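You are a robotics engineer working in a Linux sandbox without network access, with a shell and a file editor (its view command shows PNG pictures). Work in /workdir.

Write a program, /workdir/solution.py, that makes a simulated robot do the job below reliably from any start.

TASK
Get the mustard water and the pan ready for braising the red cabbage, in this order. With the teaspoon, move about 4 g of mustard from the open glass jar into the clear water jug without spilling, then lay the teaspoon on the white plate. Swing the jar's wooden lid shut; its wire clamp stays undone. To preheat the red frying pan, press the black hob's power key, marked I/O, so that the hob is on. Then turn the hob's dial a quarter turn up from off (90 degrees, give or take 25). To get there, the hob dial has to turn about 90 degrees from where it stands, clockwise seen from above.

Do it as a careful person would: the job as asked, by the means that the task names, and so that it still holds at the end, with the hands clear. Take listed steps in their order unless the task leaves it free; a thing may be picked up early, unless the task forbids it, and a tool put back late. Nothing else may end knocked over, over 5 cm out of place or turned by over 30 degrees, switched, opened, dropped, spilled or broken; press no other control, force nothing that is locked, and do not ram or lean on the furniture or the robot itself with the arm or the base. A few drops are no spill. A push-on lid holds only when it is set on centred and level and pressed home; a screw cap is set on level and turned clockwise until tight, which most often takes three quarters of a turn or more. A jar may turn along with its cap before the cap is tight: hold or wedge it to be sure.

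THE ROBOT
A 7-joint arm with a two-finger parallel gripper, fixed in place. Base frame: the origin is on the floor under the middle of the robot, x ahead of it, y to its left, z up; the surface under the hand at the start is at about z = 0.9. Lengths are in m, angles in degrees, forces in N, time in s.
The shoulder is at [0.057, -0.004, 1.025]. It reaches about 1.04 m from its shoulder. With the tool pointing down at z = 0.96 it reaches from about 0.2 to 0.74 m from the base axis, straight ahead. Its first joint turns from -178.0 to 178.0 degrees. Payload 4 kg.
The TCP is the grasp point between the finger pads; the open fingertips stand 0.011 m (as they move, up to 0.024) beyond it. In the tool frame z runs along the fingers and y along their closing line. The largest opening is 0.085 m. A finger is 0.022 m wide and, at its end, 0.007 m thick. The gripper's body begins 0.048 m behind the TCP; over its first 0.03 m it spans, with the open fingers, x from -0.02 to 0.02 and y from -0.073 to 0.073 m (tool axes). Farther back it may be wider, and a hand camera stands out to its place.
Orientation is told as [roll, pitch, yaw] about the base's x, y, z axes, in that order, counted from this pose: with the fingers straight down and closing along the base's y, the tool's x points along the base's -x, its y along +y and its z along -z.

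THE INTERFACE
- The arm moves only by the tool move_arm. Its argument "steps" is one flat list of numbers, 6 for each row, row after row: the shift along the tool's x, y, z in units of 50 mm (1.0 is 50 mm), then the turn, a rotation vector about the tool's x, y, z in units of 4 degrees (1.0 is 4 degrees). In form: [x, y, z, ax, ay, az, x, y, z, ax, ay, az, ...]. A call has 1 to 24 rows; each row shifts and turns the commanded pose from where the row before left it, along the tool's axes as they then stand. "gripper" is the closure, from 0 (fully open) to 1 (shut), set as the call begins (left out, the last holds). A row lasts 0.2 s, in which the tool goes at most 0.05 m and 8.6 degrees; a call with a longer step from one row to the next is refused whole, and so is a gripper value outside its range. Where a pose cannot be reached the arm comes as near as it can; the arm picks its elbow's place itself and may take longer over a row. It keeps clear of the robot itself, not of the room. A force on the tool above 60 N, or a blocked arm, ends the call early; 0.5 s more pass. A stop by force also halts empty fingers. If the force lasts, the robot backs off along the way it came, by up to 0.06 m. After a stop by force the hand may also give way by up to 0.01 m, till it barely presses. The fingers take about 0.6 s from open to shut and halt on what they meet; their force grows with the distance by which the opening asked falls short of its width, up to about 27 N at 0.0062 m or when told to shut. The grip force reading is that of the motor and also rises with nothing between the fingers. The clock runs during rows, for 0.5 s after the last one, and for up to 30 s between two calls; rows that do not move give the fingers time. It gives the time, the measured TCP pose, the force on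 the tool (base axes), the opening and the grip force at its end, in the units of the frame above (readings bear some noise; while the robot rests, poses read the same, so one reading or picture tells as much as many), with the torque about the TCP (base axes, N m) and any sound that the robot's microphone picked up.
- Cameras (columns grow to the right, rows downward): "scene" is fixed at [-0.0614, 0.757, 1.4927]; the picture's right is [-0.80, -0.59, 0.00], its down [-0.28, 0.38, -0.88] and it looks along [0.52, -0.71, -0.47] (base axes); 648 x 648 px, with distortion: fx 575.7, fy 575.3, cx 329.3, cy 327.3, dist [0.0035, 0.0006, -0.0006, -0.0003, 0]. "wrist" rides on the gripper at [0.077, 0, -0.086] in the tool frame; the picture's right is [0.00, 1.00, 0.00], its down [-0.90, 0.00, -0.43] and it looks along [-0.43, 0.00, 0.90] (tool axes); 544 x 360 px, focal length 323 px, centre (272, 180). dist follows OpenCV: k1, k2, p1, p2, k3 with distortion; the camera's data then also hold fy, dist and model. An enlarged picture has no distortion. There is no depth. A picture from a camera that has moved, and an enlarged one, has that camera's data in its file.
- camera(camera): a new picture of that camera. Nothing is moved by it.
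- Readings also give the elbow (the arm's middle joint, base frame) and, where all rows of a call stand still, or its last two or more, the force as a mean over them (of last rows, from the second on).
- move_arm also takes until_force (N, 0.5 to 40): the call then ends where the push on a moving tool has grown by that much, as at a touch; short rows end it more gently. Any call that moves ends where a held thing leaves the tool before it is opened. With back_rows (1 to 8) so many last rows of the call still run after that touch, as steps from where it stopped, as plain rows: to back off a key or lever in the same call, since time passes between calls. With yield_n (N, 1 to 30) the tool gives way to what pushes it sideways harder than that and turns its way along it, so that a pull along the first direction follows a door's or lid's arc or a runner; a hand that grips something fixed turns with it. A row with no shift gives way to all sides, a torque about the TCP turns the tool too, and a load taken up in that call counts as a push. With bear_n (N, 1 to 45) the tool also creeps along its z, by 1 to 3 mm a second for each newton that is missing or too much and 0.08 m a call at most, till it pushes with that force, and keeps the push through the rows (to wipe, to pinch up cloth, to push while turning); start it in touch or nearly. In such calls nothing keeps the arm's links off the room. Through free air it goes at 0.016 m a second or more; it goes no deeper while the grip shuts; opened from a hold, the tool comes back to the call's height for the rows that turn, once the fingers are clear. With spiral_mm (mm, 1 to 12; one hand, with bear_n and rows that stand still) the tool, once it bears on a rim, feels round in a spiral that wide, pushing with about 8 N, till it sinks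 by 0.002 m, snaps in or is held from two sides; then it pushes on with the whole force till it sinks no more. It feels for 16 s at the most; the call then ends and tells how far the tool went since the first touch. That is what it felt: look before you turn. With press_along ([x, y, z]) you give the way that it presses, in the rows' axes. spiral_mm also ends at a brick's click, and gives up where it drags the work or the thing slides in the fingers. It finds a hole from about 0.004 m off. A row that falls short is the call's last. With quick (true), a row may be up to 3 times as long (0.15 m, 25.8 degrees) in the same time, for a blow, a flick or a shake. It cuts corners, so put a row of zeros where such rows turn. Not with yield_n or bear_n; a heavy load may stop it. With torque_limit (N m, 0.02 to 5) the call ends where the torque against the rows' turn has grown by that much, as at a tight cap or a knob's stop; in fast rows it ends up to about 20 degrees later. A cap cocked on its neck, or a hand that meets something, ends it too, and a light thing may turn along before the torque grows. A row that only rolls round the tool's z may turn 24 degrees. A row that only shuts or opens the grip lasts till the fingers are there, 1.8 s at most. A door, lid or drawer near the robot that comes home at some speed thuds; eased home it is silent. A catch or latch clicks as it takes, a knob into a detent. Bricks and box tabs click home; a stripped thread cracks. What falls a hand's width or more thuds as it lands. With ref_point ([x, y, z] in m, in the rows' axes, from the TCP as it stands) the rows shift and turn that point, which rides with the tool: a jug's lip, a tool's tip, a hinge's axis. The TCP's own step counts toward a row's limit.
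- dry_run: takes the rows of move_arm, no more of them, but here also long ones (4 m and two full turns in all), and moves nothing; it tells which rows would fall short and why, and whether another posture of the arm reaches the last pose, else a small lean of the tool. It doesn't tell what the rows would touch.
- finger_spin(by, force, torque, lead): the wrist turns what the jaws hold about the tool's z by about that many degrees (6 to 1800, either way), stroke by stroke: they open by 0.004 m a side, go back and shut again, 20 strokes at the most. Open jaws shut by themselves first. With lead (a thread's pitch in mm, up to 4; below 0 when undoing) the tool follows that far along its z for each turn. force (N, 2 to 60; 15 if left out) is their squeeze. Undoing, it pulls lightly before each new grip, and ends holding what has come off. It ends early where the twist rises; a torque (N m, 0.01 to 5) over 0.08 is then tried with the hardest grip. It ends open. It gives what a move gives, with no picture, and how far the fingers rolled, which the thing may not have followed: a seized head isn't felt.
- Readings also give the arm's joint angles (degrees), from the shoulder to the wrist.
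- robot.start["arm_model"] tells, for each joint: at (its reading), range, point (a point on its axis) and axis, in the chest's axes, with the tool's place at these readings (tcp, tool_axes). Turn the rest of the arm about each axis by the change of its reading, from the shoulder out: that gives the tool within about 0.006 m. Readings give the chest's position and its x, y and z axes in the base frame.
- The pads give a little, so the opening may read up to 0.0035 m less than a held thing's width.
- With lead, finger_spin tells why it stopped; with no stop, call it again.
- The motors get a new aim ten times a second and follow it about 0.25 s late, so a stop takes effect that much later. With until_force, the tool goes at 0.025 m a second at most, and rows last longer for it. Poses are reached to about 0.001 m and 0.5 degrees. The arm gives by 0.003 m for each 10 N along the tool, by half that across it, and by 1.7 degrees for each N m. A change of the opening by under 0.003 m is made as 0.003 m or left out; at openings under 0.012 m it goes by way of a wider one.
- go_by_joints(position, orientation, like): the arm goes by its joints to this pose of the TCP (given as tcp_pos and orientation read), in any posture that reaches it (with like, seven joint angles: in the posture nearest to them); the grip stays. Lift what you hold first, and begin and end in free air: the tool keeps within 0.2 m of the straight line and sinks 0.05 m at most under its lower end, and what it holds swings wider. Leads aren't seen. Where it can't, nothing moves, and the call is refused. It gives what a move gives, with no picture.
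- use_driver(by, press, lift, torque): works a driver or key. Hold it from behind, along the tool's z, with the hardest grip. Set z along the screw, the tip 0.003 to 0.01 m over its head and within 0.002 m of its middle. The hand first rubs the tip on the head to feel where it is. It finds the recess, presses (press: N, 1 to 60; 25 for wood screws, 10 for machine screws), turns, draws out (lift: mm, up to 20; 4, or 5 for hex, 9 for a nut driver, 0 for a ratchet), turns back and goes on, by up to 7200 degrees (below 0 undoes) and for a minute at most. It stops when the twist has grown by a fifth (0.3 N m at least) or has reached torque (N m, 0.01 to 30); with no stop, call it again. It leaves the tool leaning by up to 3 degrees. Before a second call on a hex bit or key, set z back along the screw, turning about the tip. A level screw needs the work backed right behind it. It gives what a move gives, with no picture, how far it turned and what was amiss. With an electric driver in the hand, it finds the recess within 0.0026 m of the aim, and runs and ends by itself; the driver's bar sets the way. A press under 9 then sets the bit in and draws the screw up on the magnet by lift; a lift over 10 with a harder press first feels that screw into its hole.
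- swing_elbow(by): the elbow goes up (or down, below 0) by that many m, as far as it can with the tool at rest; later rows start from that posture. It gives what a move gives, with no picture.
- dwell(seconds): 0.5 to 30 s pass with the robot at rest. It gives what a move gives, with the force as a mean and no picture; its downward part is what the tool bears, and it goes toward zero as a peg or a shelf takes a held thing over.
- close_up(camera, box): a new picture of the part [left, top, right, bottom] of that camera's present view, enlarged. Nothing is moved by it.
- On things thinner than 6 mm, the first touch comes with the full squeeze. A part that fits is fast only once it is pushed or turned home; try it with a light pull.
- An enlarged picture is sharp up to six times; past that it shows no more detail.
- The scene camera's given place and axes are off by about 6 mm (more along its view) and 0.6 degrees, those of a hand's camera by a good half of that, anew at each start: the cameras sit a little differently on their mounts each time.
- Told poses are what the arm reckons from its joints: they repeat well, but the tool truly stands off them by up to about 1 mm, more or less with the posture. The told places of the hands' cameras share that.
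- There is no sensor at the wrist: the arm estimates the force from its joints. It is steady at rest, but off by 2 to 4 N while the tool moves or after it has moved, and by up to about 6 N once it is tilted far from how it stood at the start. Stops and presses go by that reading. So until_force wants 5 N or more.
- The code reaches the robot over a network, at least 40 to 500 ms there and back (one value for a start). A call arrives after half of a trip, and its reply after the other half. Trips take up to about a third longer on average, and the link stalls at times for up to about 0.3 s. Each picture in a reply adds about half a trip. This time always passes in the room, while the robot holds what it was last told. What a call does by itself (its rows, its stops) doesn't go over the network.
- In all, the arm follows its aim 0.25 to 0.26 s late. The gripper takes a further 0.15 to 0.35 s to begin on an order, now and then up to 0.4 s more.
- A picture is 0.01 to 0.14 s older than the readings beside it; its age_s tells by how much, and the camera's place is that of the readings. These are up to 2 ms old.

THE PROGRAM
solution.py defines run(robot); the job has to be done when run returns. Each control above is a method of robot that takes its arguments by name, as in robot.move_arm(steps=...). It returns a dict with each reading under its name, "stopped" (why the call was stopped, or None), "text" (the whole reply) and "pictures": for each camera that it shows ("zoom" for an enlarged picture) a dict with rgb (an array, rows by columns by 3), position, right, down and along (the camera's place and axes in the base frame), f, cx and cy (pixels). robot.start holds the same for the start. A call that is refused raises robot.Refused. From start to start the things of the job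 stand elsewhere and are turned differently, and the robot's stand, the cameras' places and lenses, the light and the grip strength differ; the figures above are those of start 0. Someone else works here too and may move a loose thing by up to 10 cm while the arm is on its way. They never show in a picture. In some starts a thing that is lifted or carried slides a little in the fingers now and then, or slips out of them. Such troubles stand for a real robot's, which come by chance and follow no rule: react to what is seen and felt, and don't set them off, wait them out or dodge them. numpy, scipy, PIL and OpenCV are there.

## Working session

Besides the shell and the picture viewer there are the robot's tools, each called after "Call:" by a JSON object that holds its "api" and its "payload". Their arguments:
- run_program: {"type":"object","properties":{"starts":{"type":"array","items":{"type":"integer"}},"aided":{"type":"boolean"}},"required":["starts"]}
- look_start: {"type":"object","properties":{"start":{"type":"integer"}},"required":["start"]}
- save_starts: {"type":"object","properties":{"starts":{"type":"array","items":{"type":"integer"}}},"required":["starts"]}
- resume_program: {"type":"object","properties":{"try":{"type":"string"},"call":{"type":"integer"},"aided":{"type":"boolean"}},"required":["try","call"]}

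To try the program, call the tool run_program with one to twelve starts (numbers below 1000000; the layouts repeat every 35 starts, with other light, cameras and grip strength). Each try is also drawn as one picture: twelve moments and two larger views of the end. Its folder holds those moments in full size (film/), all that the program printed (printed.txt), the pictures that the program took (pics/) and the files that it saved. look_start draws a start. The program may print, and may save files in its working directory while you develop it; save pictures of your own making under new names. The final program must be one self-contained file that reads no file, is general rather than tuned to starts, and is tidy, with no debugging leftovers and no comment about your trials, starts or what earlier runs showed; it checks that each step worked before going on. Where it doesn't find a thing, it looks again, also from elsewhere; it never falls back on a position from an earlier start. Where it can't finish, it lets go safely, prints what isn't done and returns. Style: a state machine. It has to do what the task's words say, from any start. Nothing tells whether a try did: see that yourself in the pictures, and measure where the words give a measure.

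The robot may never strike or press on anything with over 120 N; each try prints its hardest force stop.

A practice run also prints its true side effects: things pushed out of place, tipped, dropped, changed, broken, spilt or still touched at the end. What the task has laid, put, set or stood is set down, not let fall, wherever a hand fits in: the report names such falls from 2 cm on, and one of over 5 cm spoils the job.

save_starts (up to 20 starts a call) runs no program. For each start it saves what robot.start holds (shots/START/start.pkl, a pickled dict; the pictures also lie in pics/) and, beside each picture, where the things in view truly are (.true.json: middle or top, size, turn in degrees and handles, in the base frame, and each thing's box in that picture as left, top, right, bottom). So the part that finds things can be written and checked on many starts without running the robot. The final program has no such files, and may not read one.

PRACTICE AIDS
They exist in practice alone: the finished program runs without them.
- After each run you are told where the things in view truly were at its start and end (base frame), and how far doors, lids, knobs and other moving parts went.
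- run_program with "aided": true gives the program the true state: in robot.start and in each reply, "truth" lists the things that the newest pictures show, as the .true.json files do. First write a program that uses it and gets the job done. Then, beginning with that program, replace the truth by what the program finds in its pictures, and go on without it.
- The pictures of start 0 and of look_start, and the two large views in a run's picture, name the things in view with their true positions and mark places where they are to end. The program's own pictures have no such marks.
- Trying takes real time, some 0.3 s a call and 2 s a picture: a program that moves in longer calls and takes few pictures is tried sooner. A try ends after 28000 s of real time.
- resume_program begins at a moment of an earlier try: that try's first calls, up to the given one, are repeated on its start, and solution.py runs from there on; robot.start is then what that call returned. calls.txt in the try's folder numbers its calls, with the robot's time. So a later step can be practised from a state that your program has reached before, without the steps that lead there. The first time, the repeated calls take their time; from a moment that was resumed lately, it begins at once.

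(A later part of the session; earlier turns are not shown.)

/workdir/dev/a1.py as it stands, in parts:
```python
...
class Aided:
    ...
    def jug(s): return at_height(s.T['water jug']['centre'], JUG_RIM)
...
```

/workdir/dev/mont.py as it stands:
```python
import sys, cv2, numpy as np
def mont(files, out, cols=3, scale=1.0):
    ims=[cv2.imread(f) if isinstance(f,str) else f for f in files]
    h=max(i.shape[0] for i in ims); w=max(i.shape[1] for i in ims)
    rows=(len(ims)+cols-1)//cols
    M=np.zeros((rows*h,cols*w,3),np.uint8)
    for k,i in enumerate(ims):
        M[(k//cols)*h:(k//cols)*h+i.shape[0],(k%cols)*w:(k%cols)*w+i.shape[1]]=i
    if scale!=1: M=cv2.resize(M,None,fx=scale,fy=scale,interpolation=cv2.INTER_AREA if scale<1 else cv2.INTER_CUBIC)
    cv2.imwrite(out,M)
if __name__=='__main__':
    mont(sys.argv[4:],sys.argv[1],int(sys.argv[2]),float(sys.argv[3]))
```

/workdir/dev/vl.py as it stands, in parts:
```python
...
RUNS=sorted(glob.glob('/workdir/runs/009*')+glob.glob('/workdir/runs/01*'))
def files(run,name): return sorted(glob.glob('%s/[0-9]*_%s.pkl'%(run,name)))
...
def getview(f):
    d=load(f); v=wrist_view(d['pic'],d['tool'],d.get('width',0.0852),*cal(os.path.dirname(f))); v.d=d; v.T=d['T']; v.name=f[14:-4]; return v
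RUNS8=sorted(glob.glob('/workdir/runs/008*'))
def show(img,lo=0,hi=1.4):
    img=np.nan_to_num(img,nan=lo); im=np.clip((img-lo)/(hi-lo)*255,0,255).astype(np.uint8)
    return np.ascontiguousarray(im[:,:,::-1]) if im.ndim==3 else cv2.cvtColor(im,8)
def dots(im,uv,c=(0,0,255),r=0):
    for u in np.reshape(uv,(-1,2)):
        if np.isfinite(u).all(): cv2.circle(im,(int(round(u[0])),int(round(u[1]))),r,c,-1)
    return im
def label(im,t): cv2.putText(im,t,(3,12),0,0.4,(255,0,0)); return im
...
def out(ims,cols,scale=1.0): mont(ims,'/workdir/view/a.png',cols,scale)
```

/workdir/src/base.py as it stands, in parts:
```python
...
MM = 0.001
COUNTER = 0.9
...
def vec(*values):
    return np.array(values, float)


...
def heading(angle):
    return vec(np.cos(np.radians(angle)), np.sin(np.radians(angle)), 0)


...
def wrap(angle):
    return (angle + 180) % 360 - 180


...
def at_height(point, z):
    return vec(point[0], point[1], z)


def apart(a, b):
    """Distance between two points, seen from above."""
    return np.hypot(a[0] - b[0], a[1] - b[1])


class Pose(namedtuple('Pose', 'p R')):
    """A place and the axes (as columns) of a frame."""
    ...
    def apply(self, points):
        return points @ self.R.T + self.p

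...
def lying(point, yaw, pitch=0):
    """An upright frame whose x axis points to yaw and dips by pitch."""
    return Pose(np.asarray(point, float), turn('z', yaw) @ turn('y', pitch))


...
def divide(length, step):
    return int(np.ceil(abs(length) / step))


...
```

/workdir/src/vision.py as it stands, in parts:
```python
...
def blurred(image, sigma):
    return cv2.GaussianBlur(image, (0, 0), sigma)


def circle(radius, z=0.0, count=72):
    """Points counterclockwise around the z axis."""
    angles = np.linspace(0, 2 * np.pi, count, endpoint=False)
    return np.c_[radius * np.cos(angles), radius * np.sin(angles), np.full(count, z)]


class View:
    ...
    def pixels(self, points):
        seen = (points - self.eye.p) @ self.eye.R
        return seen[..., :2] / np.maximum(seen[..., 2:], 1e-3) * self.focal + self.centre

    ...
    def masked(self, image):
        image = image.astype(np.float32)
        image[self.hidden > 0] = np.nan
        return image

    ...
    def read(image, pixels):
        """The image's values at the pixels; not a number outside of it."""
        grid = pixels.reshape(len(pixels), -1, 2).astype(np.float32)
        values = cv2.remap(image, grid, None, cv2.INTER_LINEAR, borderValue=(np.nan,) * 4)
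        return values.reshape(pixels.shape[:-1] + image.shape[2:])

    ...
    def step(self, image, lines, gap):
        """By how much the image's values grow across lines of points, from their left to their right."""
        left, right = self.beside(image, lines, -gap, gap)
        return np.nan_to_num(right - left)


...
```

View /workdir/view/a.png

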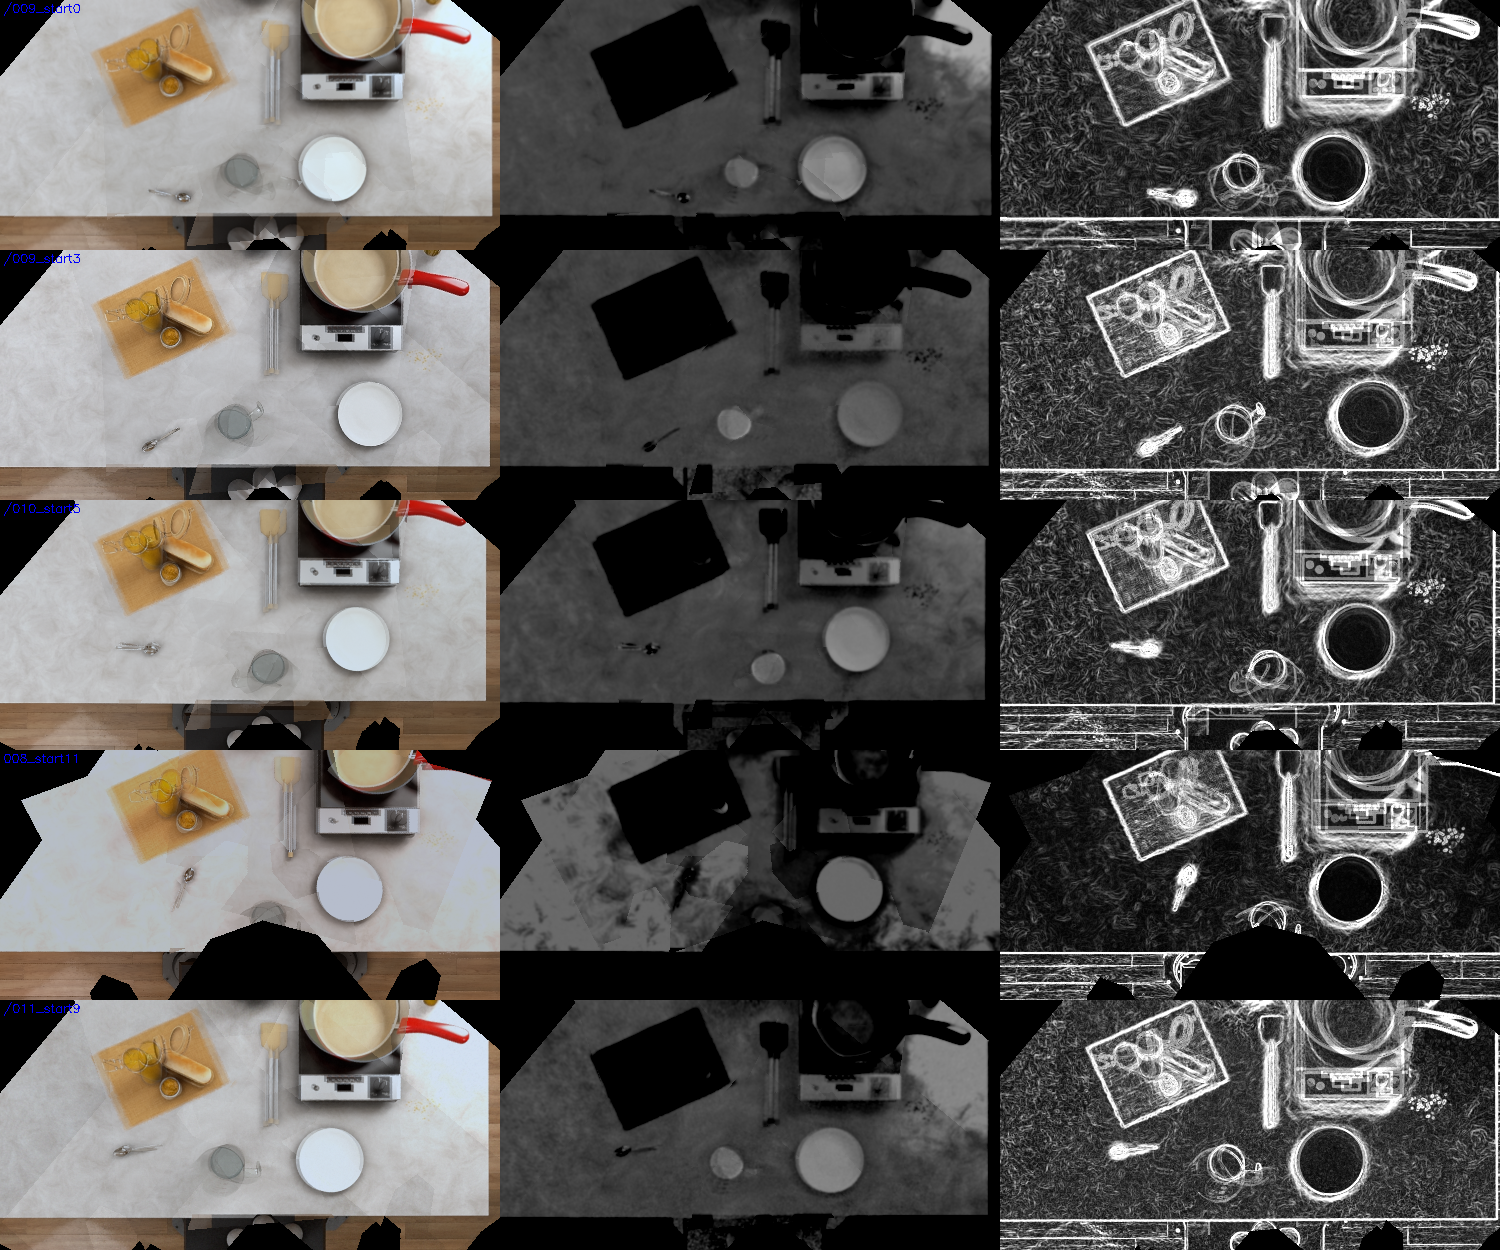

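```bash
cd /workdir && cat >> src/vision.py <<'E'


class Plan:
    """What some views show of a level plane, cell by cell; rows run along x and columns along y."""

    def __init__(self, views, area, z, cell):
        centre, half = area
        x, y = [np.arange(-size, size + cell, cell) for size in np.broadcast_to(half, 2)]
        self.cell = cell
        self.points = np.stack(np.broadcast_arrays(centre[0] + x[:, None], centre[1] + y, z), axis=-1)
        sharp = [0.35 * cell * view.focal / abs(view.eye.p[2] - z) for view in views]
        self.rgb = np.array([view.read(view.masked(blurred(view.rgb, sigma)), view.pixels(self.points))
                             for view, sigma in zip(views, sharp)])
        self.grey = self.rgb.mean(axis=-1)

    @staticmethod
    def merge(layers):
        """The mean over the views; 0 where none of them shows a cell."""
        return np.nansum(layers, axis=0) / np.maximum(np.isfinite(layers).sum(axis=0), 1)

    @staticmethod
    def weigh(image, weights):
        return cv2.filter2D(image.astype(np.float32), -1, weights.astype(np.float32), borderType=cv2.BORDER_CONSTANT)

    def mean_over(self, image, region):
        return self.weigh(image, region / region.sum())

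    def stencil(self, size, yaw=0):
        """Coordinates (mm) of the cells around a thing that is turned by yaw."""
        steps = np.arange(-divide(size * MM, self.cell), divide(size * MM, self.cell) + 1) * self.cell / MM
        cos, sin, _ = heading(yaw)
        return steps[:, None] * cos + steps * sin, steps * cos - steps[:, None] * sin

    def roundness(self, layers, radius, faint):
        """Up to 1 at the middle of a disc (radius in mm) that is lighter than its surroundings; -1 if darker."""
        slopes = np.gradient(layers, axis=(1, 2))
        x, y = self.stencil(radius + 5)
        distance = np.hypot(x, y) + 1e-9
        ring = np.abs(distance - radius) < 0.7 * self.cell / MM
        return -sum(self.weigh(self.merge(slope / (np.hypot(*slopes) + faint)), ring * along / distance / ring.sum())
                    for slope, along in zip(slopes, (x, y)))

    def peak(self, scores):
        cell = np.unravel_index(np.argmax(scores), scores.shape)
        return float(scores[cell]), self.points[cell]

    def best_turned(self, scores_at, yaws):
        score, point, yaw = max((self.peak(scores_at(yaw)) + (yaw,) for yaw in yaws), key=lambda found: found[0])
        return score, lying(point, yaw)


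def saturation(rgb):
    return 1 - rgb[..., 2] / (rgb[..., :2].max(axis=-1) + 0.02)


WORKTOP = (vec(0.5, 0.05), vec(0.4, 0.8))        # middle and half sizes of the area that is searched
BOWL_HEIGHT = 9.6 * MM
JAR_RIM, JUG_RIM, PLATE_TOP, PANEL = COUNTER + 0.113, COUNTER + 0.145, COUNTER + 0.02, COUNTER + 0.052
MUSTARD_LEVEL, WATER_LEVEL = JAR_RIM - 0.008, COUNTER + 0.04

SPOON_SHAPE = np.array([(-69.5, 3, 3.5), (-55, 4.2, 2), (-40, 4, 3.5), (-25, 3.5, 6), (-10, 3, 9), (0, 2.5, 10.6), (15, 1.9, 13), (20, 2, 12.5), (24, 3.5, 11.5), (26, 6.5, 10.5), (30, 10.5, 10), (36, 13.2, 9.6), (44, 14.3, 9.6), (50, 13.7, 9.6), (56, 12, 9.6), (62, 9.2, 9.6), (66, 6, 9.6), (69.5, 2, 9.6)]) - vec(47.5, 0, 9.6)


def spot_spoon(views, area):
    plan = Plan(views, area, COUNTER + 0.008, 2.5 * MM)
    busy = plan.merge(np.minimum(np.hypot(*np.gradient(plan.grey, axis=(1, 2))) / 0.06, 1) ** 2)

    def scores_at(yaw):
        x, y = plan.stencil(140, yaw)
        bowl, handle = np.hypot(x / 22, y / 14), np.hypot(x - np.clip(x, -115, -25), y)
        beside = (bowl > 1.5) & (handle > 12)
        return (np.sqrt(np.abs(plan.mean_over(busy, bowl < 1) * plan.mean_over(busy, handle < 5)))
                - plan.mean_over(busy, beside & (bowl < 2.2)) / 2 - plan.mean_over(busy, beside & (handle < 22)) / 2)

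    return plan.best_turned(scores_at, range(0, 360, 6))


def spot_plate(views, area):
    plan = Plan(views, area, PLATE_TOP, 3 * MM)
    return plan.peak(plan.roundness(plan.grey, 99, 0.02))


def spot_jug(views, area):
    plan = Plan(views, area, WATER_LEVEL, 3 * MM)
    return plan.peak(-plan.roundness(plan.grey, 50, 0.01))


def spot_jar(views, area):
    plan = Plan(views, area, MUSTARD_LEVEL, 2 * MM)
    colour = saturation(plan.rgb)
    distance = np.hypot(*plan.stencil(35))
    yellow = plan.merge(np.clip((colour - 0.7) / 0.15, 0, 1))
    return plan.peak(plan.mean_over(yellow, distance < 24) * plan.roundness(colour, 28, 0.02))
E
cat > dev/t4.py <<'E'
from vl import *
def err(p,t): return '%5.1f'%(apart(p,vec(*t))*1000)
for r in RUNS+RUNS8:
    vs=[getview(f) for f in files(r,'look') or sorted(glob.glob(r+'/look?.pkl'))]; T={}
    for v in vs: T.update(v.T)
    t=time.time(); o=r[-11:]
    s,p=spot_spoon(vs,WORKTOP); o+=' spoon %.2f %s %4.0f (%.1fs)'%(s,err(p.apply(vec(-.0475,0,0)),T['teaspoon']['centre']),wrap(p.yaw-T['teaspoon']['yaw']),time.time()-t); t=time.time()
    for n,fn in ('side plate',spot_plate),('water jug',spot_jug),('clip-top mustard jar',spot_jar):
        s,p=fn(vs,WORKTOP); o+=' | %s %.2f %s'%(n[-5:],s,err(p,T[n]['centre']) if n in T else '?')
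    print(o,'%.1fs'%(time.time()-t))
E
cd dev && python3 t4.py
```

```text
/009_start0 spoon 0.64 1085.0  101 (3.4s) | plate 0.86   3.2 | r jug 0.65  13.6 | d jar 0.69   3.6 0.7s
/009_start3 spoon 0.68   3.2   -1 (3.6s) | plate 0.88   2.2 | r jug 0.74  14.9 | d jar 0.73   6.4 0.8s
/010_start1 spoon 0.64   1.7    2 (3.2s) | plate 0.88   2.2 | r jug 0.71  14.6 | d jar 0.73   2.2 0.8s
/010_start2 spoon 0.62   1.2   -0 (3.6s) | plate 0.90   1.4 | r jug 0.76  16.2 | d jar 0.73   2.2 0.8s
/010_start3 spoon 0.64   3.2   -1 (3.6s) | plate 0.88   2.2 | r jug 0.76  14.9 | d jar 0.73   6.4 0.9s
/010_start4 spoon 0.66   4.1   -4 (3.3s) | plate 0.90   3.0 | r jug 0.74  17.0 | d jar 0.76   7.8 0.7s
/010_start5 spoon 0.67   8.6   -1 (3.2s) | plate 0.80   5.8 | r jug 0.70  10.4 | d jar 0.71   8.5 0.7s
/010_start6 spoon 0.70   4.4   -0 (3.4s) | plate 0.88   0.0 | r jug 0.64  14.9 | d jar 0.71   5.4 0.6s
/011_start1 spoon 0.63   4.9    2 (2.6s) | plate 0.89   2.2 | r jug 0.65  17.5 | d jar 0.73   1.0 0.6s
011_start10 spoon 0.61   2.1    2 (3.5s) | plate 0.90   1.0 | r jug 0.53  14.6 | d jar 0.70   3.6 0.8s
/011_start4 spoon 0.67   4.1   -4 (3.7s) | plate 0.90   3.0 | r jug 0.76  17.0 | d jar 0.74   7.8 0.7s
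/011_start7 spoon 0.67   3.7   -1 (3.3s) | plate 0.89   1.4 | r jug 0.62  13.4 | d jar 0.68   6.7 0.8s
/011_start8 spoon 0.63 1215.0  -56 (3.4s) | plate 0.84   1.4 | r jug 0.62  15.5 | d jar 0.77   3.6 0.8s
/011_start9 spoon 0.62   6.8    0 (3.2s) | plate 0.88   3.2 | r jug 0.59  15.1 | d jar 0.74   6.7 0.6s
/008_start0 spoon 0.70 1021.9  101 (3.0s) | plate 0.73   3.2 | r jug 0.47 463.5 | d jar 0.76   1.0 0.5s
/008_start1 spoon 0.64   4.9    2 (3.1s) | plate 0.91   2.2 | r jug 0.51  17.5 | d jar 0.76   2.2 0.6s
008_start10 spoon 0.69   0.6    2 (2.9s) | plate 0.91   1.0 | r jug 0.61  14.6 | d jar 0.73   2.2 0.5s
008_start11 spoon 0.58   2.7    3 (3.2s) | plate 0.84   2.2 | r jug 0.47 387.6 | d jar 0.79   5.0 0.5s
008_start12 spoon 0.69 680.9  133 (3.2s) | plate 0.89   2.0 | r jug 0.50 327.8 | d jar 0.77   2.2 0.5s
008_start13 spoon 0.63   6.2    1 (3.3s) | plate 0.90   3.0 | r jug 0.61  14.1 | d jar 0.73   6.4 0.6s
008_start17 spoon 0.66   9.9   -1 (3.4s) | plate 0.88   3.2 | r jug 0.59  15.0 | d jar 0.81   5.0 0.5s
/008_start3 spoon 0.65   4.9   -1 (3.1s) | plate 0.89   2.8 | r jug 0.45 462.0 | d jar 0.73   6.4 0.5s
/008_start5 spoon 0.70 1072.7  -13 (3.2s) | plate 0.82   5.8 | r jug 0.53 400.2 | d jar 0.67   8.5 0.5s
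```

```bash
cd /workdir/dev && cat > t5.py <<'E'
from vl import *
for r in RUNS[0],RUNS[12],RUNS8[0],RUNS8[4],RUNS8[8],RUNS8[3],RUNS8[7]:
    vs=[getview(f) for f in files(r,'look') or sorted(glob.glob(r+'/look?.pkl'))]; T={}
    for v in vs: T.update(v.T)
    s,p=spot_spoon(vs,WORKTOP); print(r[-11:],s,p.p,p.yaw,spot_jug(vs,WORKTOP),T['hob dial']['centre'],T['water jug']['centre'])
E
python3 t5.py
```

```text
/009_start0 0.6381393074989319 [ 0.74 -0.7   0.91] 0.0 (0.645737886428833, array([0.34, 0.08, 0.94])) [0.587, -0.335, 0.965] [0.329, 0.067, 0.972]
/011_start8 0.632178544998169 [ 0.76 -0.65  0.91] 0.0 (0.6197748184204102, array([0.36, 0.15, 0.94])) [0.587, -0.285, 0.965] [0.346, 0.157, 0.972]
/008_start0 0.7044721841812134 [ 0.56 -0.7   0.91] 0.0 (0.47006577253341675, array([ 0.55, -0.34,  0.94])) [0.587, -0.335, 0.965] [0.329, 0.067, 0.972]
008_start12 0.6905894875526428 [0.19 0.83 0.91] 89.99999999999999 (0.4983099102973938, array([0.6 , 0.1 , 0.94])) [0.587, -0.535, 0.965] [0.339, -0.099, 0.972]
/008_start5 0.700157642364502 [ 0.79 -0.65  0.91] -108.00000000000001 (0.5324409604072571, array([0.64, 0.29, 0.94])) [0.637, -0.335, 0.965] [0.352, 0.007, 0.972]
008_start11 0.5791123509407043 [0.48 0.24 0.91] -18.000000000000014 (0.47153720259666443, array([0.64, 0.23, 0.94])) [0.637, -0.385, 0.965] [0.343, -0.015, 0.972]
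/008_start3 0.6531469821929932 [0.26 0.36 0.91] 119.99999999999999 (0.454315721988678, array([ 0.55, -0.32,  0.94])) [0.587, -0.335, 0.965] [0.344, 0.088, 0.972]
```

```bash
cd /workdir/dev && cat > t6.py <<'E'
from vl import *
ims=[]
fs=[files(r,'jug')[0] for r in (RUNS[0],RUNS[1],RUNS[3],RUNS[7],RUNS[9])]+[RUNS8[3]+'/jug.pkl']+[files(r,n)[0] for r in RUNS[:2] for n in ('before_jug','over_jug','in_jug')]
for f in fs:
    v=getview(f); s,c=spot_jug([v],(vec(*v.T['water jug']['centre']),0.03)); print(v.name,s,c,v.T['water jug'])
    im=show(v.rgb,0.45,1.15)
    dots(im,v.pixels(at_height(c,0.94)+circle(0.05,0,24)),r=1); dots(im,v.pixels(at_height(c,1.045)+circle(0.06,0,24)),(255,0,0),r=1)
    ims.append(label(im[:,90:454].copy(),v.name))
out(ims,4)
E
python3 t6.py | cut -c1-150
```

```text
009_start0/07_jug 0.037643156945705414 [0.34 0.06 0.94] {'name': 'water jug', 'centre': [0.329, 0.067, 0.972], 'size': [0.173, 0.12, 0.145], 'yaw': -1
009_start3/07_jug 0.07199833542108536 [0.32 0.11 0.94] {'name': 'water jug', 'centre': [0.344, 0.088, 0.972], 'size': [0.173, 0.12, 0.145], 'yaw': -54
010_start2/07_jug 0.06094522401690483 [0.35 0.1  0.94] {'name': 'water jug', 'centre': [0.316, 0.108, 0.972], 'size': [0.173, 0.12, 0.145], 'yaw': -16
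010_start6/07_jug 0.09162983298301697 [0.29 0.05 0.94] {'name': 'water jug', 'centre': [0.318, 0.043, 0.972], 'size': [0.173, 0.12, 0.145], 'yaw': -23
011_start10/07_jug 0.04481423646211624 [0.3  0.21 0.94] {'name': 'water jug', 'centre': [0.327, 0.206, 0.972], 'size': [0.173, 0.12, 0.145], 'yaw': -1
008_start11/jug 0.0650014653801918 [0.34 0.01 0.94] {'name': 'water jug', 'centre': [0.343, -0.015, 0.972], 'size': [0.173, 0.12, 0.145], 'yaw': -101.
009_start0/25_before_jug 0.05971074104309082 [0.3  0.08 0.94] {'name': 'water jug', 'centre': [0.329, 0.067, 0.972], 'size': [0.173, 0.12, 0.145], 'ya
009_start0/26_over_jug 0.016480527818202972 [0.33 0.04 0.94] {'name': 'water jug', 'centre': [0.329, 0.067, 0.972], 'size': [0.173, 0.12, 0.145], 'yaw
009_start0/28_in_jug 0.03224405273795128 [0.31 0.07 0.94] {'name': 'water jug', 'centre': [0.329, 0.067, 0.972], 'size': [0.173, 0.12, 0.145], 'yaw': 
009_start3/28_before_jug 0.07072794437408447 [0.32 0.06 0.94] {'name': 'water jug', 'centre': [0.344, 0.088, 0.972], 'size': [0.173, 0.12, 0.145], 'ya
009_start3/29_over_jug 0.01961737498641014 [0.32 0.11 0.94] {'name': 'water jug', 'centre': [0.344, 0.088, 0.972], 'size': [0.173, 0.12, 0.145], 'yaw'
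009_start3/31_in_jug 0.09604324400424957 [0.32 0.11 0.94] {'name': 'water jug', 'centre': [0.344, 0.088, 0.972], 'size': [0.173, 0.12, 0.145], 'yaw': 
```

View /workdir/view/a.png

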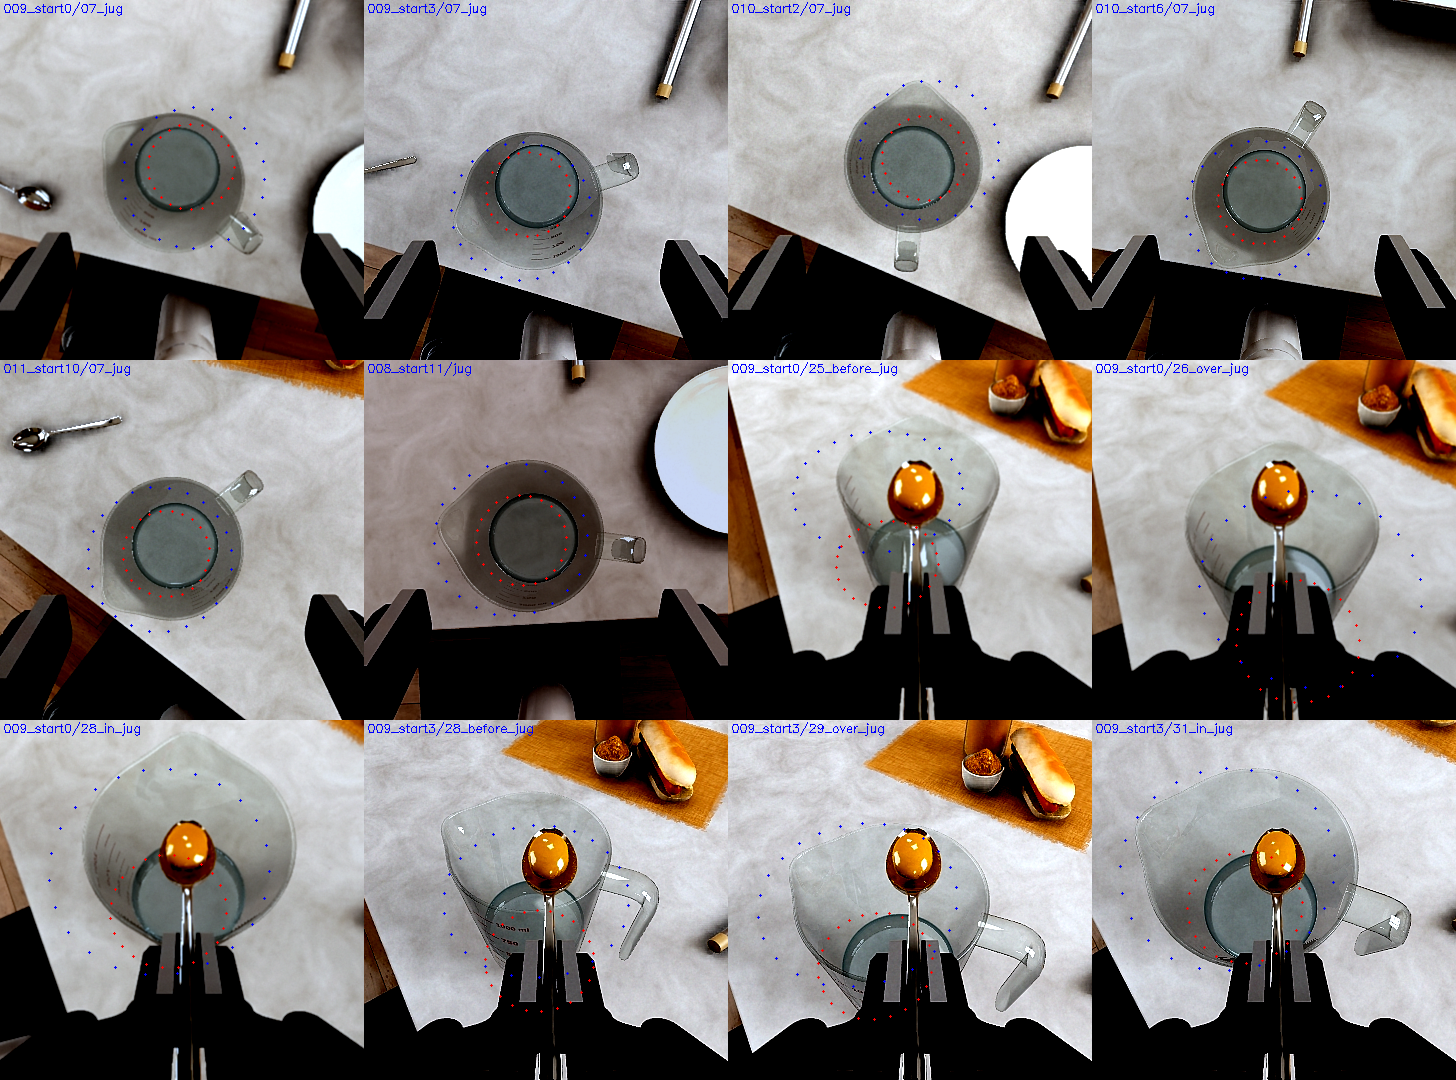

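```bash
cd /workdir && python3 - <<'E'
import re
s=open('src/vision.py').read()
s=s.replace('''    def __init__(self, views, area, z, cell):
        centre, half = area
        x, y = [np.arange(-size, size + cell, cell) for size in np.broadcast_to(half, 2)]
        self.cell = cell
''','''    def __init__(self, views, area, z, cell, margin=0.0):
        centre, half = area[0], np.broadcast_to(area[1], 2)
        x, y = [np.arange(-size, size + cell, cell) for size in half + margin]
        self.cell, self.searched = cell, np.outer(np.abs(x) <= half[0], np.abs(y) <= half[1])
''')
s=s.replace("np.argmax(scores), scores.shape","np.argmax(np.where(self.searched, scores, -np.inf)), scores.shape")
s=s.replace("COUNTER + 0.008, 2.5 * MM)","COUNTER + 0.008, 2.5 * MM, 0.13)").replace("PLATE_TOP, 3 * MM)","PLATE_TOP, 3 * MM, 0.11)").replace("WATER_LEVEL, 3 * MM)","WATER_LEVEL, 3 * MM, 0.06)").replace("MUSTARD_LEVEL, 2 * MM)","MUSTARD_LEVEL, 2 * MM, 0.04)")
open('src/vision.py','w').write(s)
E
cd dev && cat > t7.py <<'E'
from vl import *
import warnings; warnings.simplefilter('ignore')
# jug: fit circles (r,z) of water edge and rim across views
ims=[]
for r in RUNS[0],RUNS[1]:
    vs=[getview(f) for n in ('jug','before_jug','over_jug','in_jug') for f in files(r,n)]+[getview(f) for f in files(r,'look')[3:]]
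    t=vs[0].T['water jug']; c=vec(*t['centre'])-0.0148*heading(t['yaw']); print(t, spot_jug(vs[:1],(c,0.03)),c)
    M=np.zeros((90,60))
    for v in vs:
        g=v.masked(blurred(v.rgb.mean(2),1))
        for i,z in enumerate(np.arange(0.89,1.07,0.002)):
            L=at_height(c,z)+np.array([circle(rr) for rr in np.arange(0.04,0.07,0.0005)])
            s=v.step(g,L,1); M[i]+=(s/(np.abs(s)+0.01)).mean(1)/len(vs)
    im=cv2.resize(show(M,-0.6,0.6),None,fx=8,fy=6,interpolation=0)
    for z in range(900,1070,20): cv2.putText(im,str(z),(0,int((z-890)/2*6)+6),0,0.4,(0,0,255))
    for rr in range(45,70,5): cv2.putText(im,'|%d'%rr,(int((rr-40)*16)+2,10),0,0.4,(0,0,255))
    ims.append(im)
out(ims,2)
E
python3 t7.py
```

```text
{'name': 'water jug', 'centre': [0.329, 0.067, 0.972], 'size': [0.173, 0.12, 0.145], 'yaw': -115.0, 'tilt': 0, 'foot_top_z': [0.9, 1.045], 'handles': [[0.295, -0.006, 0.98]]} (0.5943784713745117, array([0.34, 0.08, 0.94])) [0.34 0.08 0.97]Traceback (most recent call last):
  File "/workdir/dev/t7.py", line 13, in <module>
    s=v.step(g,L,1); M[i]+=(s/(np.abs(s)+0.01)).mean(1)/len(vs)
                     ^^^^^^^^^^^^^^^^^^^^^^^^^^^^^^^^^^^^^^^^^^
ValueError: operands could not be broadcast together with shapes (60,) (61,) (60,) 
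```

View /workdir/view/a.png

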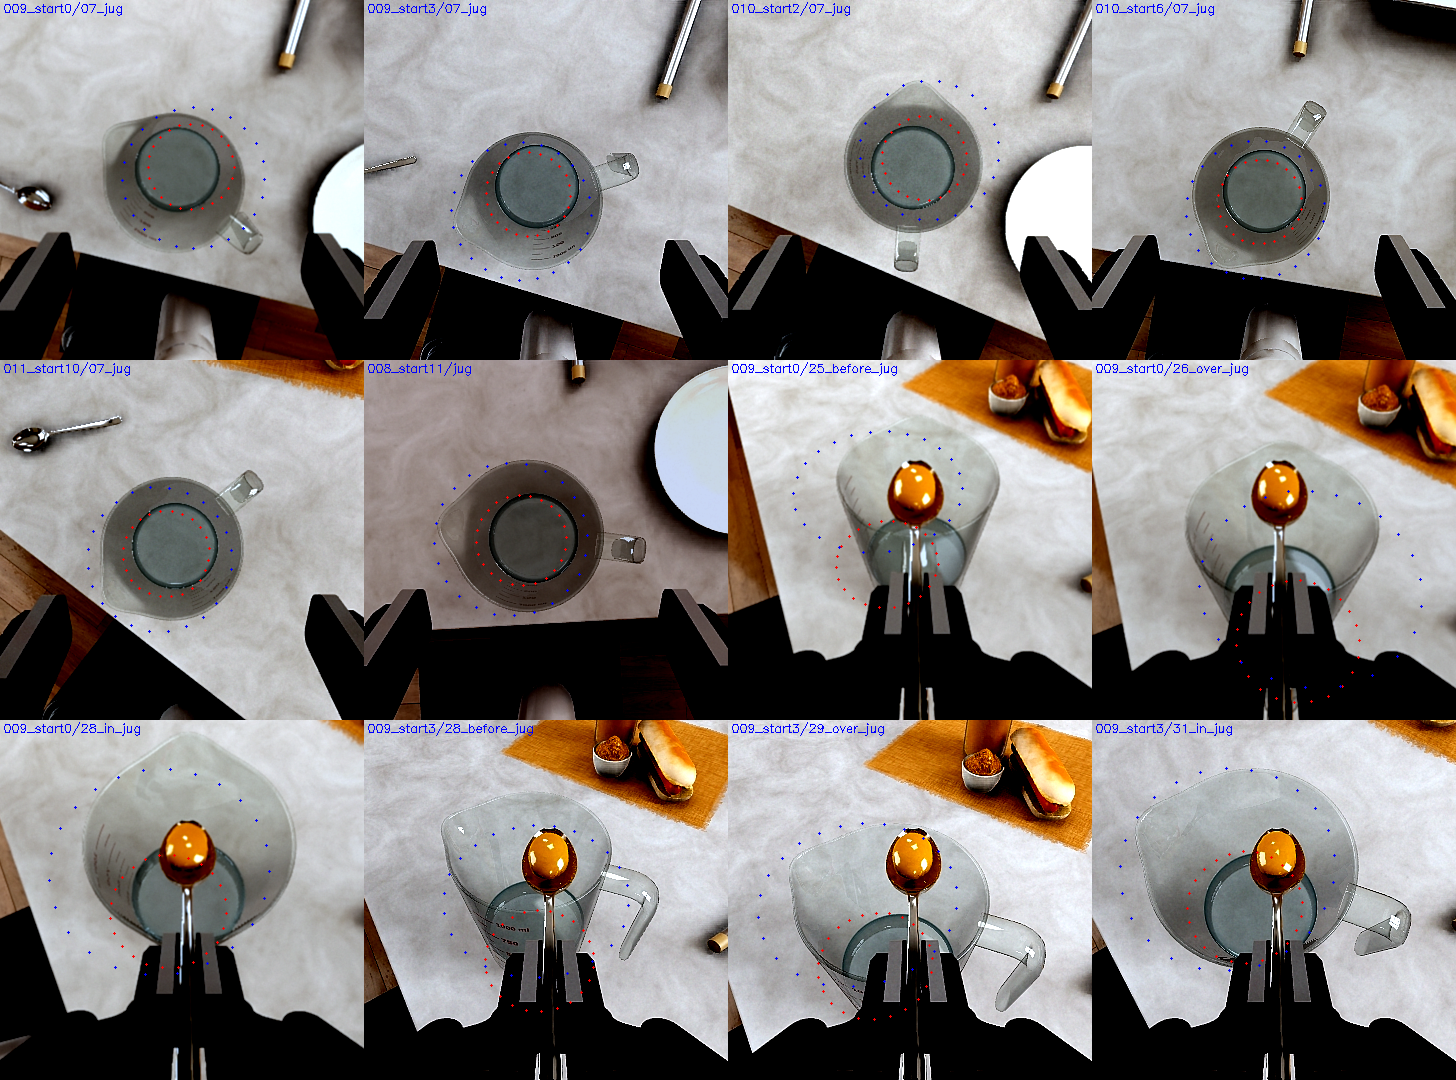

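```bash
cd /workdir/dev && cat > t7.py <<'E'
from vl import *
from scipy import ndimage
for r in RUNS[0],RUNS[1],RUNS[3],RUNS[7]:
    vs=[getview(f) for n in ('jug','before_jug','over_jug','in_jug') for f in files(r,n)]+[getview(f) for f in files(r,'look')[3:]]
    t=vs[0].T['water jug']; c=vec(*t['centre'])-0.0148*heading(t['yaw']); print((spot_jug(vs[:1],(c,0.03))[1]-c)*1000)
    Z=np.arange(0.89,1.07,0.002); Rr=0.04+0.0005*np.arange(60); M=np.zeros((len(Z),60))
    for v in vs:
        g=v.masked(blurred(v.rgb.mean(2),1))
        for i,z in enumerate(Z):
            s=v.step(g,at_height(c,z)+np.array([circle(rr) for rr in Rr]),1); M[i]+=(s/(np.abs(s)+0.01)).mean(1)/len(vs)
    for sg in 1,-1:
        pk=np.argwhere((ndimage.maximum_filter(sg*M,7)==sg*M)&(sg*M>0.15)); print(sg,[(round(Z[i]*1000),round(float(Rr[j]*1000),1),round(float(M[i,j]),2)) for i,j in pk])
E
python3 t7.py
```

```text
[  3.  -3. -32.]
1 [(912, 69.5, 0.18), (914, 66.0, 0.17), (928, 69.5, 0.19), (938, 50.5, 0.46), (940, 69.5, 0.21), (946, 64.5, 0.22), (950, 61.5, 0.2), (960, 57.0, 0.22), (964, 67.5, 0.23), (972, 69.5, 0.24), (980, 56.5, 0.19), (980, 64.5, 0.23), (992, 58.5, 0.23), (1004, 68.0, 0.26), (1006, 59.0, 0.22), (1010, 65.0, 0.26), (1040, 60.5, 0.48), (1052, 55.5, 0.28), (1058, 48.0, 0.16)]
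-1 [(920, 46.0, -0.29), (942, 42.5, -0.29)]
[  0.   0. -32.]
1 [(924, 69.0, 0.19), (928, 66.0, 0.2), (936, 51.0, 0.5), (938, 67.5, 0.2), (946, 62.5, 0.19), (948, 69.5, 0.2), (964, 63.0, 0.2), (968, 60.5, 0.2), (974, 57.5, 0.19), (986, 67.0, 0.24), (994, 69.5, 0.23), (1004, 59.5, 0.27), (1042, 60.5, 0.48), (1058, 56.5, 0.22)]
-1 [(938, 44.5, -0.4)]
[  0.   0. -32.]
1 [(890, 42.5, 0.29), (928, 52.0, 0.61), (958, 65.0, 0.24), (962, 58.0, 0.24), (968, 63.0, 0.23), (982, 63.0, 0.23), (994, 60.0, 0.22), (994, 67.5, 0.33), (1014, 65.5, 0.37), (1036, 60.5, 0.44), (1050, 55.5, 0.29), (1056, 50.0, 0.17), (1068, 55.0, 0.25)]
-1 [(910, 48.5, -0.24), (932, 45.0, -0.41), (984, 40.5, -0.26)]
[  0.   0. -32.]
1 [(890, 44.0, 0.29), (890, 56.5, 0.3), (914, 53.5, 0.46), (916, 41.5, 0.22), (922, 57.5, 0.38), (938, 50.5, 0.67), (938, 66.5, 0.22), (950, 69.5, 0.25), (960, 60.5, 0.23), (964, 63.0, 0.23), (968, 57.0, 0.18), (976, 69.0, 0.34), (984, 46.0, 0.17), (994, 59.5, 0.17), (994, 69.0, 0.3), (1006, 65.5, 0.33), (1024, 63.5, 0.35), (1038, 60.5, 0.35), (1064, 56.0, 0.24), (1068, 54.0, 0.25)]
-1 [(914, 49.0, -0.32), (936, 45.5, -0.48), (984, 40.0, -0.25)]
```

```bash
cd /workdir && python3 - <<'E'
s=open('src/vision.py').read()
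i=s.index("def saturation(rgb):")
s=s[:i]+'''def saturation(rgb):
    return 1 - rgb[..., 2] / (rgb[..., :2].max(axis=-1) + 0.02)


def paleness(rgb):
    """1 for the greys of the counter, the plate and the jug; 0 for what is dark or coloured."""
    return np.clip((0.4 - saturation(rgb)) / 0.1, 0, 1) * np.clip((rgb.mean(axis=-1) - 0.3) / 0.1, 0, 1)


# ------------------------------------------------------------------------------------------------------------ things

WORKTOP = (vec(0.47, 0.05), vec(0.33, 0.72))     # middle and half sizes of the area that is searched
BOWL_HEIGHT = 9.6 * MM
JAR_RIM, JUG_RIM, PLATE_TOP, PANEL = COUNTER + 0.113, COUNTER + 0.145, COUNTER + 0.02, COUNTER + 0.052
MUSTARD_LEVEL, WATER_LEVEL = JAR_RIM - 0.008, COUNTER + 0.038

SPOON_SHAPE = np.array([(-69.5, 3, 3.5), (-55, 4.2, 2), (-40, 4, 3.5), (-25, 3.5, 6), (-10, 3, 9), (0, 2.5, 10.6), (15, 1.9, 13), (20, 2, 12.5), (24, 3.5, 11.5), (26, 6.5, 10.5), (30, 10.5, 10), (36, 13.2, 9.6), (44, 14.3, 9.6), (50, 13.7, 9.6), (56, 12, 9.6), (62, 9.2, 9.6), (66, 6, 9.6), (69.5, 2, 9.6)]) - vec(47.5, 0, 9.6)


def spoon_outline(shape, count=70):
    """The spoon's two edges, with the spoon on their left."""
    run = np.r_[0, np.cumsum(np.linalg.norm(np.diff(shape, axis=0), axis=1))]
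    edge = np.array([np.interp(np.linspace(0, run[-1], count), run, column) for column in shape.T]).T * MM
    return np.array([edge * vec(1, -1, 1), edge[::-1]])


def spot_spoon(views, area):
    plan = Plan(views, area, COUNTER + 0.008, 2.5 * MM, 0.13)
    busy = plan.merge(np.minimum(np.hypot(*np.gradient(plan.grey, axis=(1, 2))) / 0.06, 1) ** 2)
    cluttered = np.maximum(busy, plan.merge(1 - paleness(plan.rgb)) / 2)

    def scores_at(yaw):
        x, y = plan.stencil(140, yaw)
        bowl, handle = np.hypot(x / 22, y / 14), np.hypot(x - np.clip(x, -115, -25), y)
        beside = (bowl > 1.5) & (handle > 12)
        around = sum(region / region.sum() for region in (beside & (bowl < 2.2), beside & (handle < 22))) / 2
        return (np.sqrt(np.abs(plan.mean_over(busy, bowl < 1) * plan.mean_over(busy, handle < 5)))
                - 1.5 * plan.weigh(cluttered, around))

    return plan.best_turned(scores_at, range(0, 360, 6))


def spot_plate(views, area):
    plan = Plan(views, area, PLATE_TOP, 3 * MM, 0.11)
    return plan.peak(plan.roundness(plan.grey, 99, 0.02))


def spot_jug(views, area):
    water, rim = (Plan(views, area, z, 2 * MM, 0.07) for z in (WATER_LEVEL, JUG_RIM - 3 * MM))
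    pale = water.mean_over(water.merge(1 - paleness(water.rgb)), np.hypot(*water.stencil(50)) < 50)
    return water.peak((water.roundness(water.grey, 45, 0.01) - water.roundness(water.grey, 50.5, 0.01)
                       - rim.roundness(rim.grey, 60.3, 0.01)) / 3 - pale / 2)


def spot_jar(views, area):
    plan = Plan(views, area, MUSTARD_LEVEL, 2 * MM, 0.04)
    colour = saturation(plan.rgb)
    distance = np.hypot(*plan.stencil(35))
    yellow = plan.merge(np.clip((colour - 0.7) / 0.15, 0, 1))
    return plan.peak(plan.mean_over(yellow, distance < 24) * plan.roundness(colour, 28, 0.02))
'''
s=s.replace('''        return -sum(self.weigh(self.merge(slope / (np.hypot(*slopes) + faint)), ring * along / distance / ring.sum())
                    for slope, along in zip(slopes, (x, y)))''','''        seen = self.mean_over(np.isfinite(layers).any(axis=0), ring)
        return -sum(self.weigh(self.merge(slope / (np.hypot(*slopes) + faint)), ring * along / distance / ring.sum())
                    for slope, along in zip(slopes, (x, y))) / np.maximum(seen, 0.6)''')
open('src/vision.py','w').write(s)
E
cat >> dev/vl.py <<'E'
def looks(r): return [getview(f) for f in files(r,'look') or sorted(glob.glob(r+'/look?.pkl'))]
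def tjug(T): t=T['water jug']; return vec(*t['centre'])-0.0148*heading(t['yaw'])
def tspoon(T,sign=1): t=T['teaspoon']; return lying(vec(*t['centre']), t['yaw'], sign*t['tilt']) @ Pose(vec(0.0475, 0, 0.0026), np.eye(3))
LAST={}
_peak=Plan.peak
def peak(self,scores):
    r=_peak(self,scores); far=np.hypot(*(self.points[...,:2]-r[1][:2]).transpose(2,0,1))>0.05
    LAST.setdefault('all',[]).append((r[0],r[1])); LAST['all'].append(_peak(self,np.where(far,scores,-9))); return r
Plan.peak=peak
def second(p,far=0.05):
    a=[s for s,q in LAST.pop('all') if apart(p,q)>far]; return max(a) if a else -9
E
cat > dev/t4.py <<'E'
from vl import *
def err(p,t): return '%5.1f'%(apart(p,t)*1000)
for r in RUNS+RUNS8:
    vs=looks(r); T={}
    for v in vs: T.update(v.T)
    t=time.time(); o=r[-11:]
    s,p=spot_spoon(vs,WORKTOP); o+=' spoon %.2f/%.2f %s %4.0f'%(s,second(p.p,0.15),err(p.p,tspoon(T).p),wrap(p.yaw-T['teaspoon']['yaw']))
    for n,fn in ('side plate',spot_plate),('water jug',spot_jug),('clip-top mustard jar',spot_jar):
        s,p=fn(vs,WORKTOP); o+=' | %s %.2f/%.2f %s'%(n[-5:],s,second(p),err(p,tjug(T) if 'jug' in n else T[n]['centre']) if n in T else '?')
    print(o,'%.1fs'%(time.time()-t))
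E
cd dev && python3 t4.py
```

```text
/009_start0 spoon 0.53/0.40   4.7   -1 | plate 0.87/0.35   3.2 | r jug 0.50/0.15   3.7 | d jar 0.69/0.33   3.6 4.7s
/009_start3 spoon 0.59/0.43   2.4   -1 | plate 0.87/0.38   3.2 | r jug 0.55/0.17   2.4 | d jar 0.73/0.38   6.4 4.6s
/010_start1 spoon 0.55/0.40   3.3    2 | plate 0.87/0.38   1.4 | r jug 0.54/0.15   2.2 | d jar 0.73/0.36   2.2 4.8s
/010_start2 spoon 0.53/0.41   1.2   -0 | plate 0.89/0.37   3.2 | r jug 0.59/0.17   2.3 | d jar 0.73/0.36   2.2 4.6s
/010_start3 spoon 0.55/0.41   2.4   -1 | plate 0.86/0.39   3.2 | r jug 0.55/0.18   1.3 | d jar 0.73/0.39   6.4 4.8s
/010_start4 spoon 0.54/0.43   5.4   -4 | plate 0.89/0.39   4.0 | r jug 0.52/0.16   2.1 | d jar 0.76/0.31   7.8 4.5s
/010_start5 spoon 0.58/0.34   9.4   -1 | plate 0.83/0.34   6.4 | r jug 0.44/0.15   7.2 | d jar 0.71/0.35   8.5 4.4s
/010_start6 spoon 0.61/0.40   4.2   -0 | plate 0.87/0.37   1.0 | r jug 0.47/0.17   1.3 | d jar 0.71/0.33   5.4 4.4s
/011_start1 spoon 0.53/0.38   6.0    2 | plate 0.88/0.37   1.4 | r jug 0.53/0.14   2.2 | d jar 0.73/0.35   1.0 4.7s
011_start10 spoon 0.51/0.42   4.3    2 | plate 0.89/0.37   0.0 | r jug 0.58/0.14   1.6 | d jar 0.70/0.37   3.6 4.1s
/011_start4 spoon 0.54/0.44   1.9   -4 | plate 0.89/0.38   1.0 | r jug 0.53/0.17   2.1 | d jar 0.74/0.30   7.8 4.6s
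/011_start7 spoon 0.58/0.38   4.5   -1 | plate 0.87/0.40   2.2 | r jug 0.49/0.19   2.3 | d jar 0.68/0.36   6.7 4.8s
/011_start8 spoon 0.48/0.40   3.7    4 | plate 0.86/0.36   1.4 | r jug 0.54/0.15   0.6 | d jar 0.77/0.30   3.6 4.7s
/011_start9 spoon 0.55/0.39   6.8    0 | plate 0.88/0.40   3.6 | r jug 0.51/0.15   1.1 | d jar 0.74/0.33   6.7 4.8s
/008_start0 spoon 0.54/0.47   1.6   -1 | plate 0.87/0.36   3.6 | r jug 0.46/0.16   2.8 | d jar 0.76/0.32   1.0 4.0s
/008_start1 spoon 0.55/0.46   3.3    2 | plate 0.89/0.36   1.4 | r jug 0.43/0.16   2.2 | d jar 0.76/0.30   2.2 4.0s
008_start10 spoon 0.60/0.41   1.8    2 | plate 0.91/0.34   0.0 | r jug 0.64/0.16   1.6 | d jar 0.73/0.32   2.2 3.3s
008_start11 spoon 0.48/0.43   6.6   -3 | plate 0.86/0.32   2.8 | r jug 0.36/0.17   3.5 | d jar 0.79/0.21   5.0 4.1s
008_start12 spoon 0.45/0.43   2.1   -5 | plate 0.88/0.37   1.0 | r jug 0.43/0.16   3.8 | d jar 0.77/0.23   2.2 4.2s
008_start13 spoon 0.55/0.41   7.0    1 | plate 0.90/0.33   1.0 | r jug 0.68/0.14   0.7 | d jar 0.73/0.30   6.4 4.2s
008_start17 spoon 0.57/0.40  10.3   -1 | plate 0.89/0.41   1.4 | r jug 0.68/0.14   1.3 | d jar 0.81/0.29   5.0 4.0s
/008_start3 spoon 0.57/0.45   2.4   -1 | plate 0.88/0.39   3.6 | r jug 0.51/0.16   1.3 | d jar 0.73/0.29   6.4 3.6s
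/008_start5 spoon 0.55/0.39  10.1   -1 | plate 0.80/0.33   6.4 | r jug 0.28/0.16   5.8 | d jar 0.67/0.38   8.5 3.4s
```

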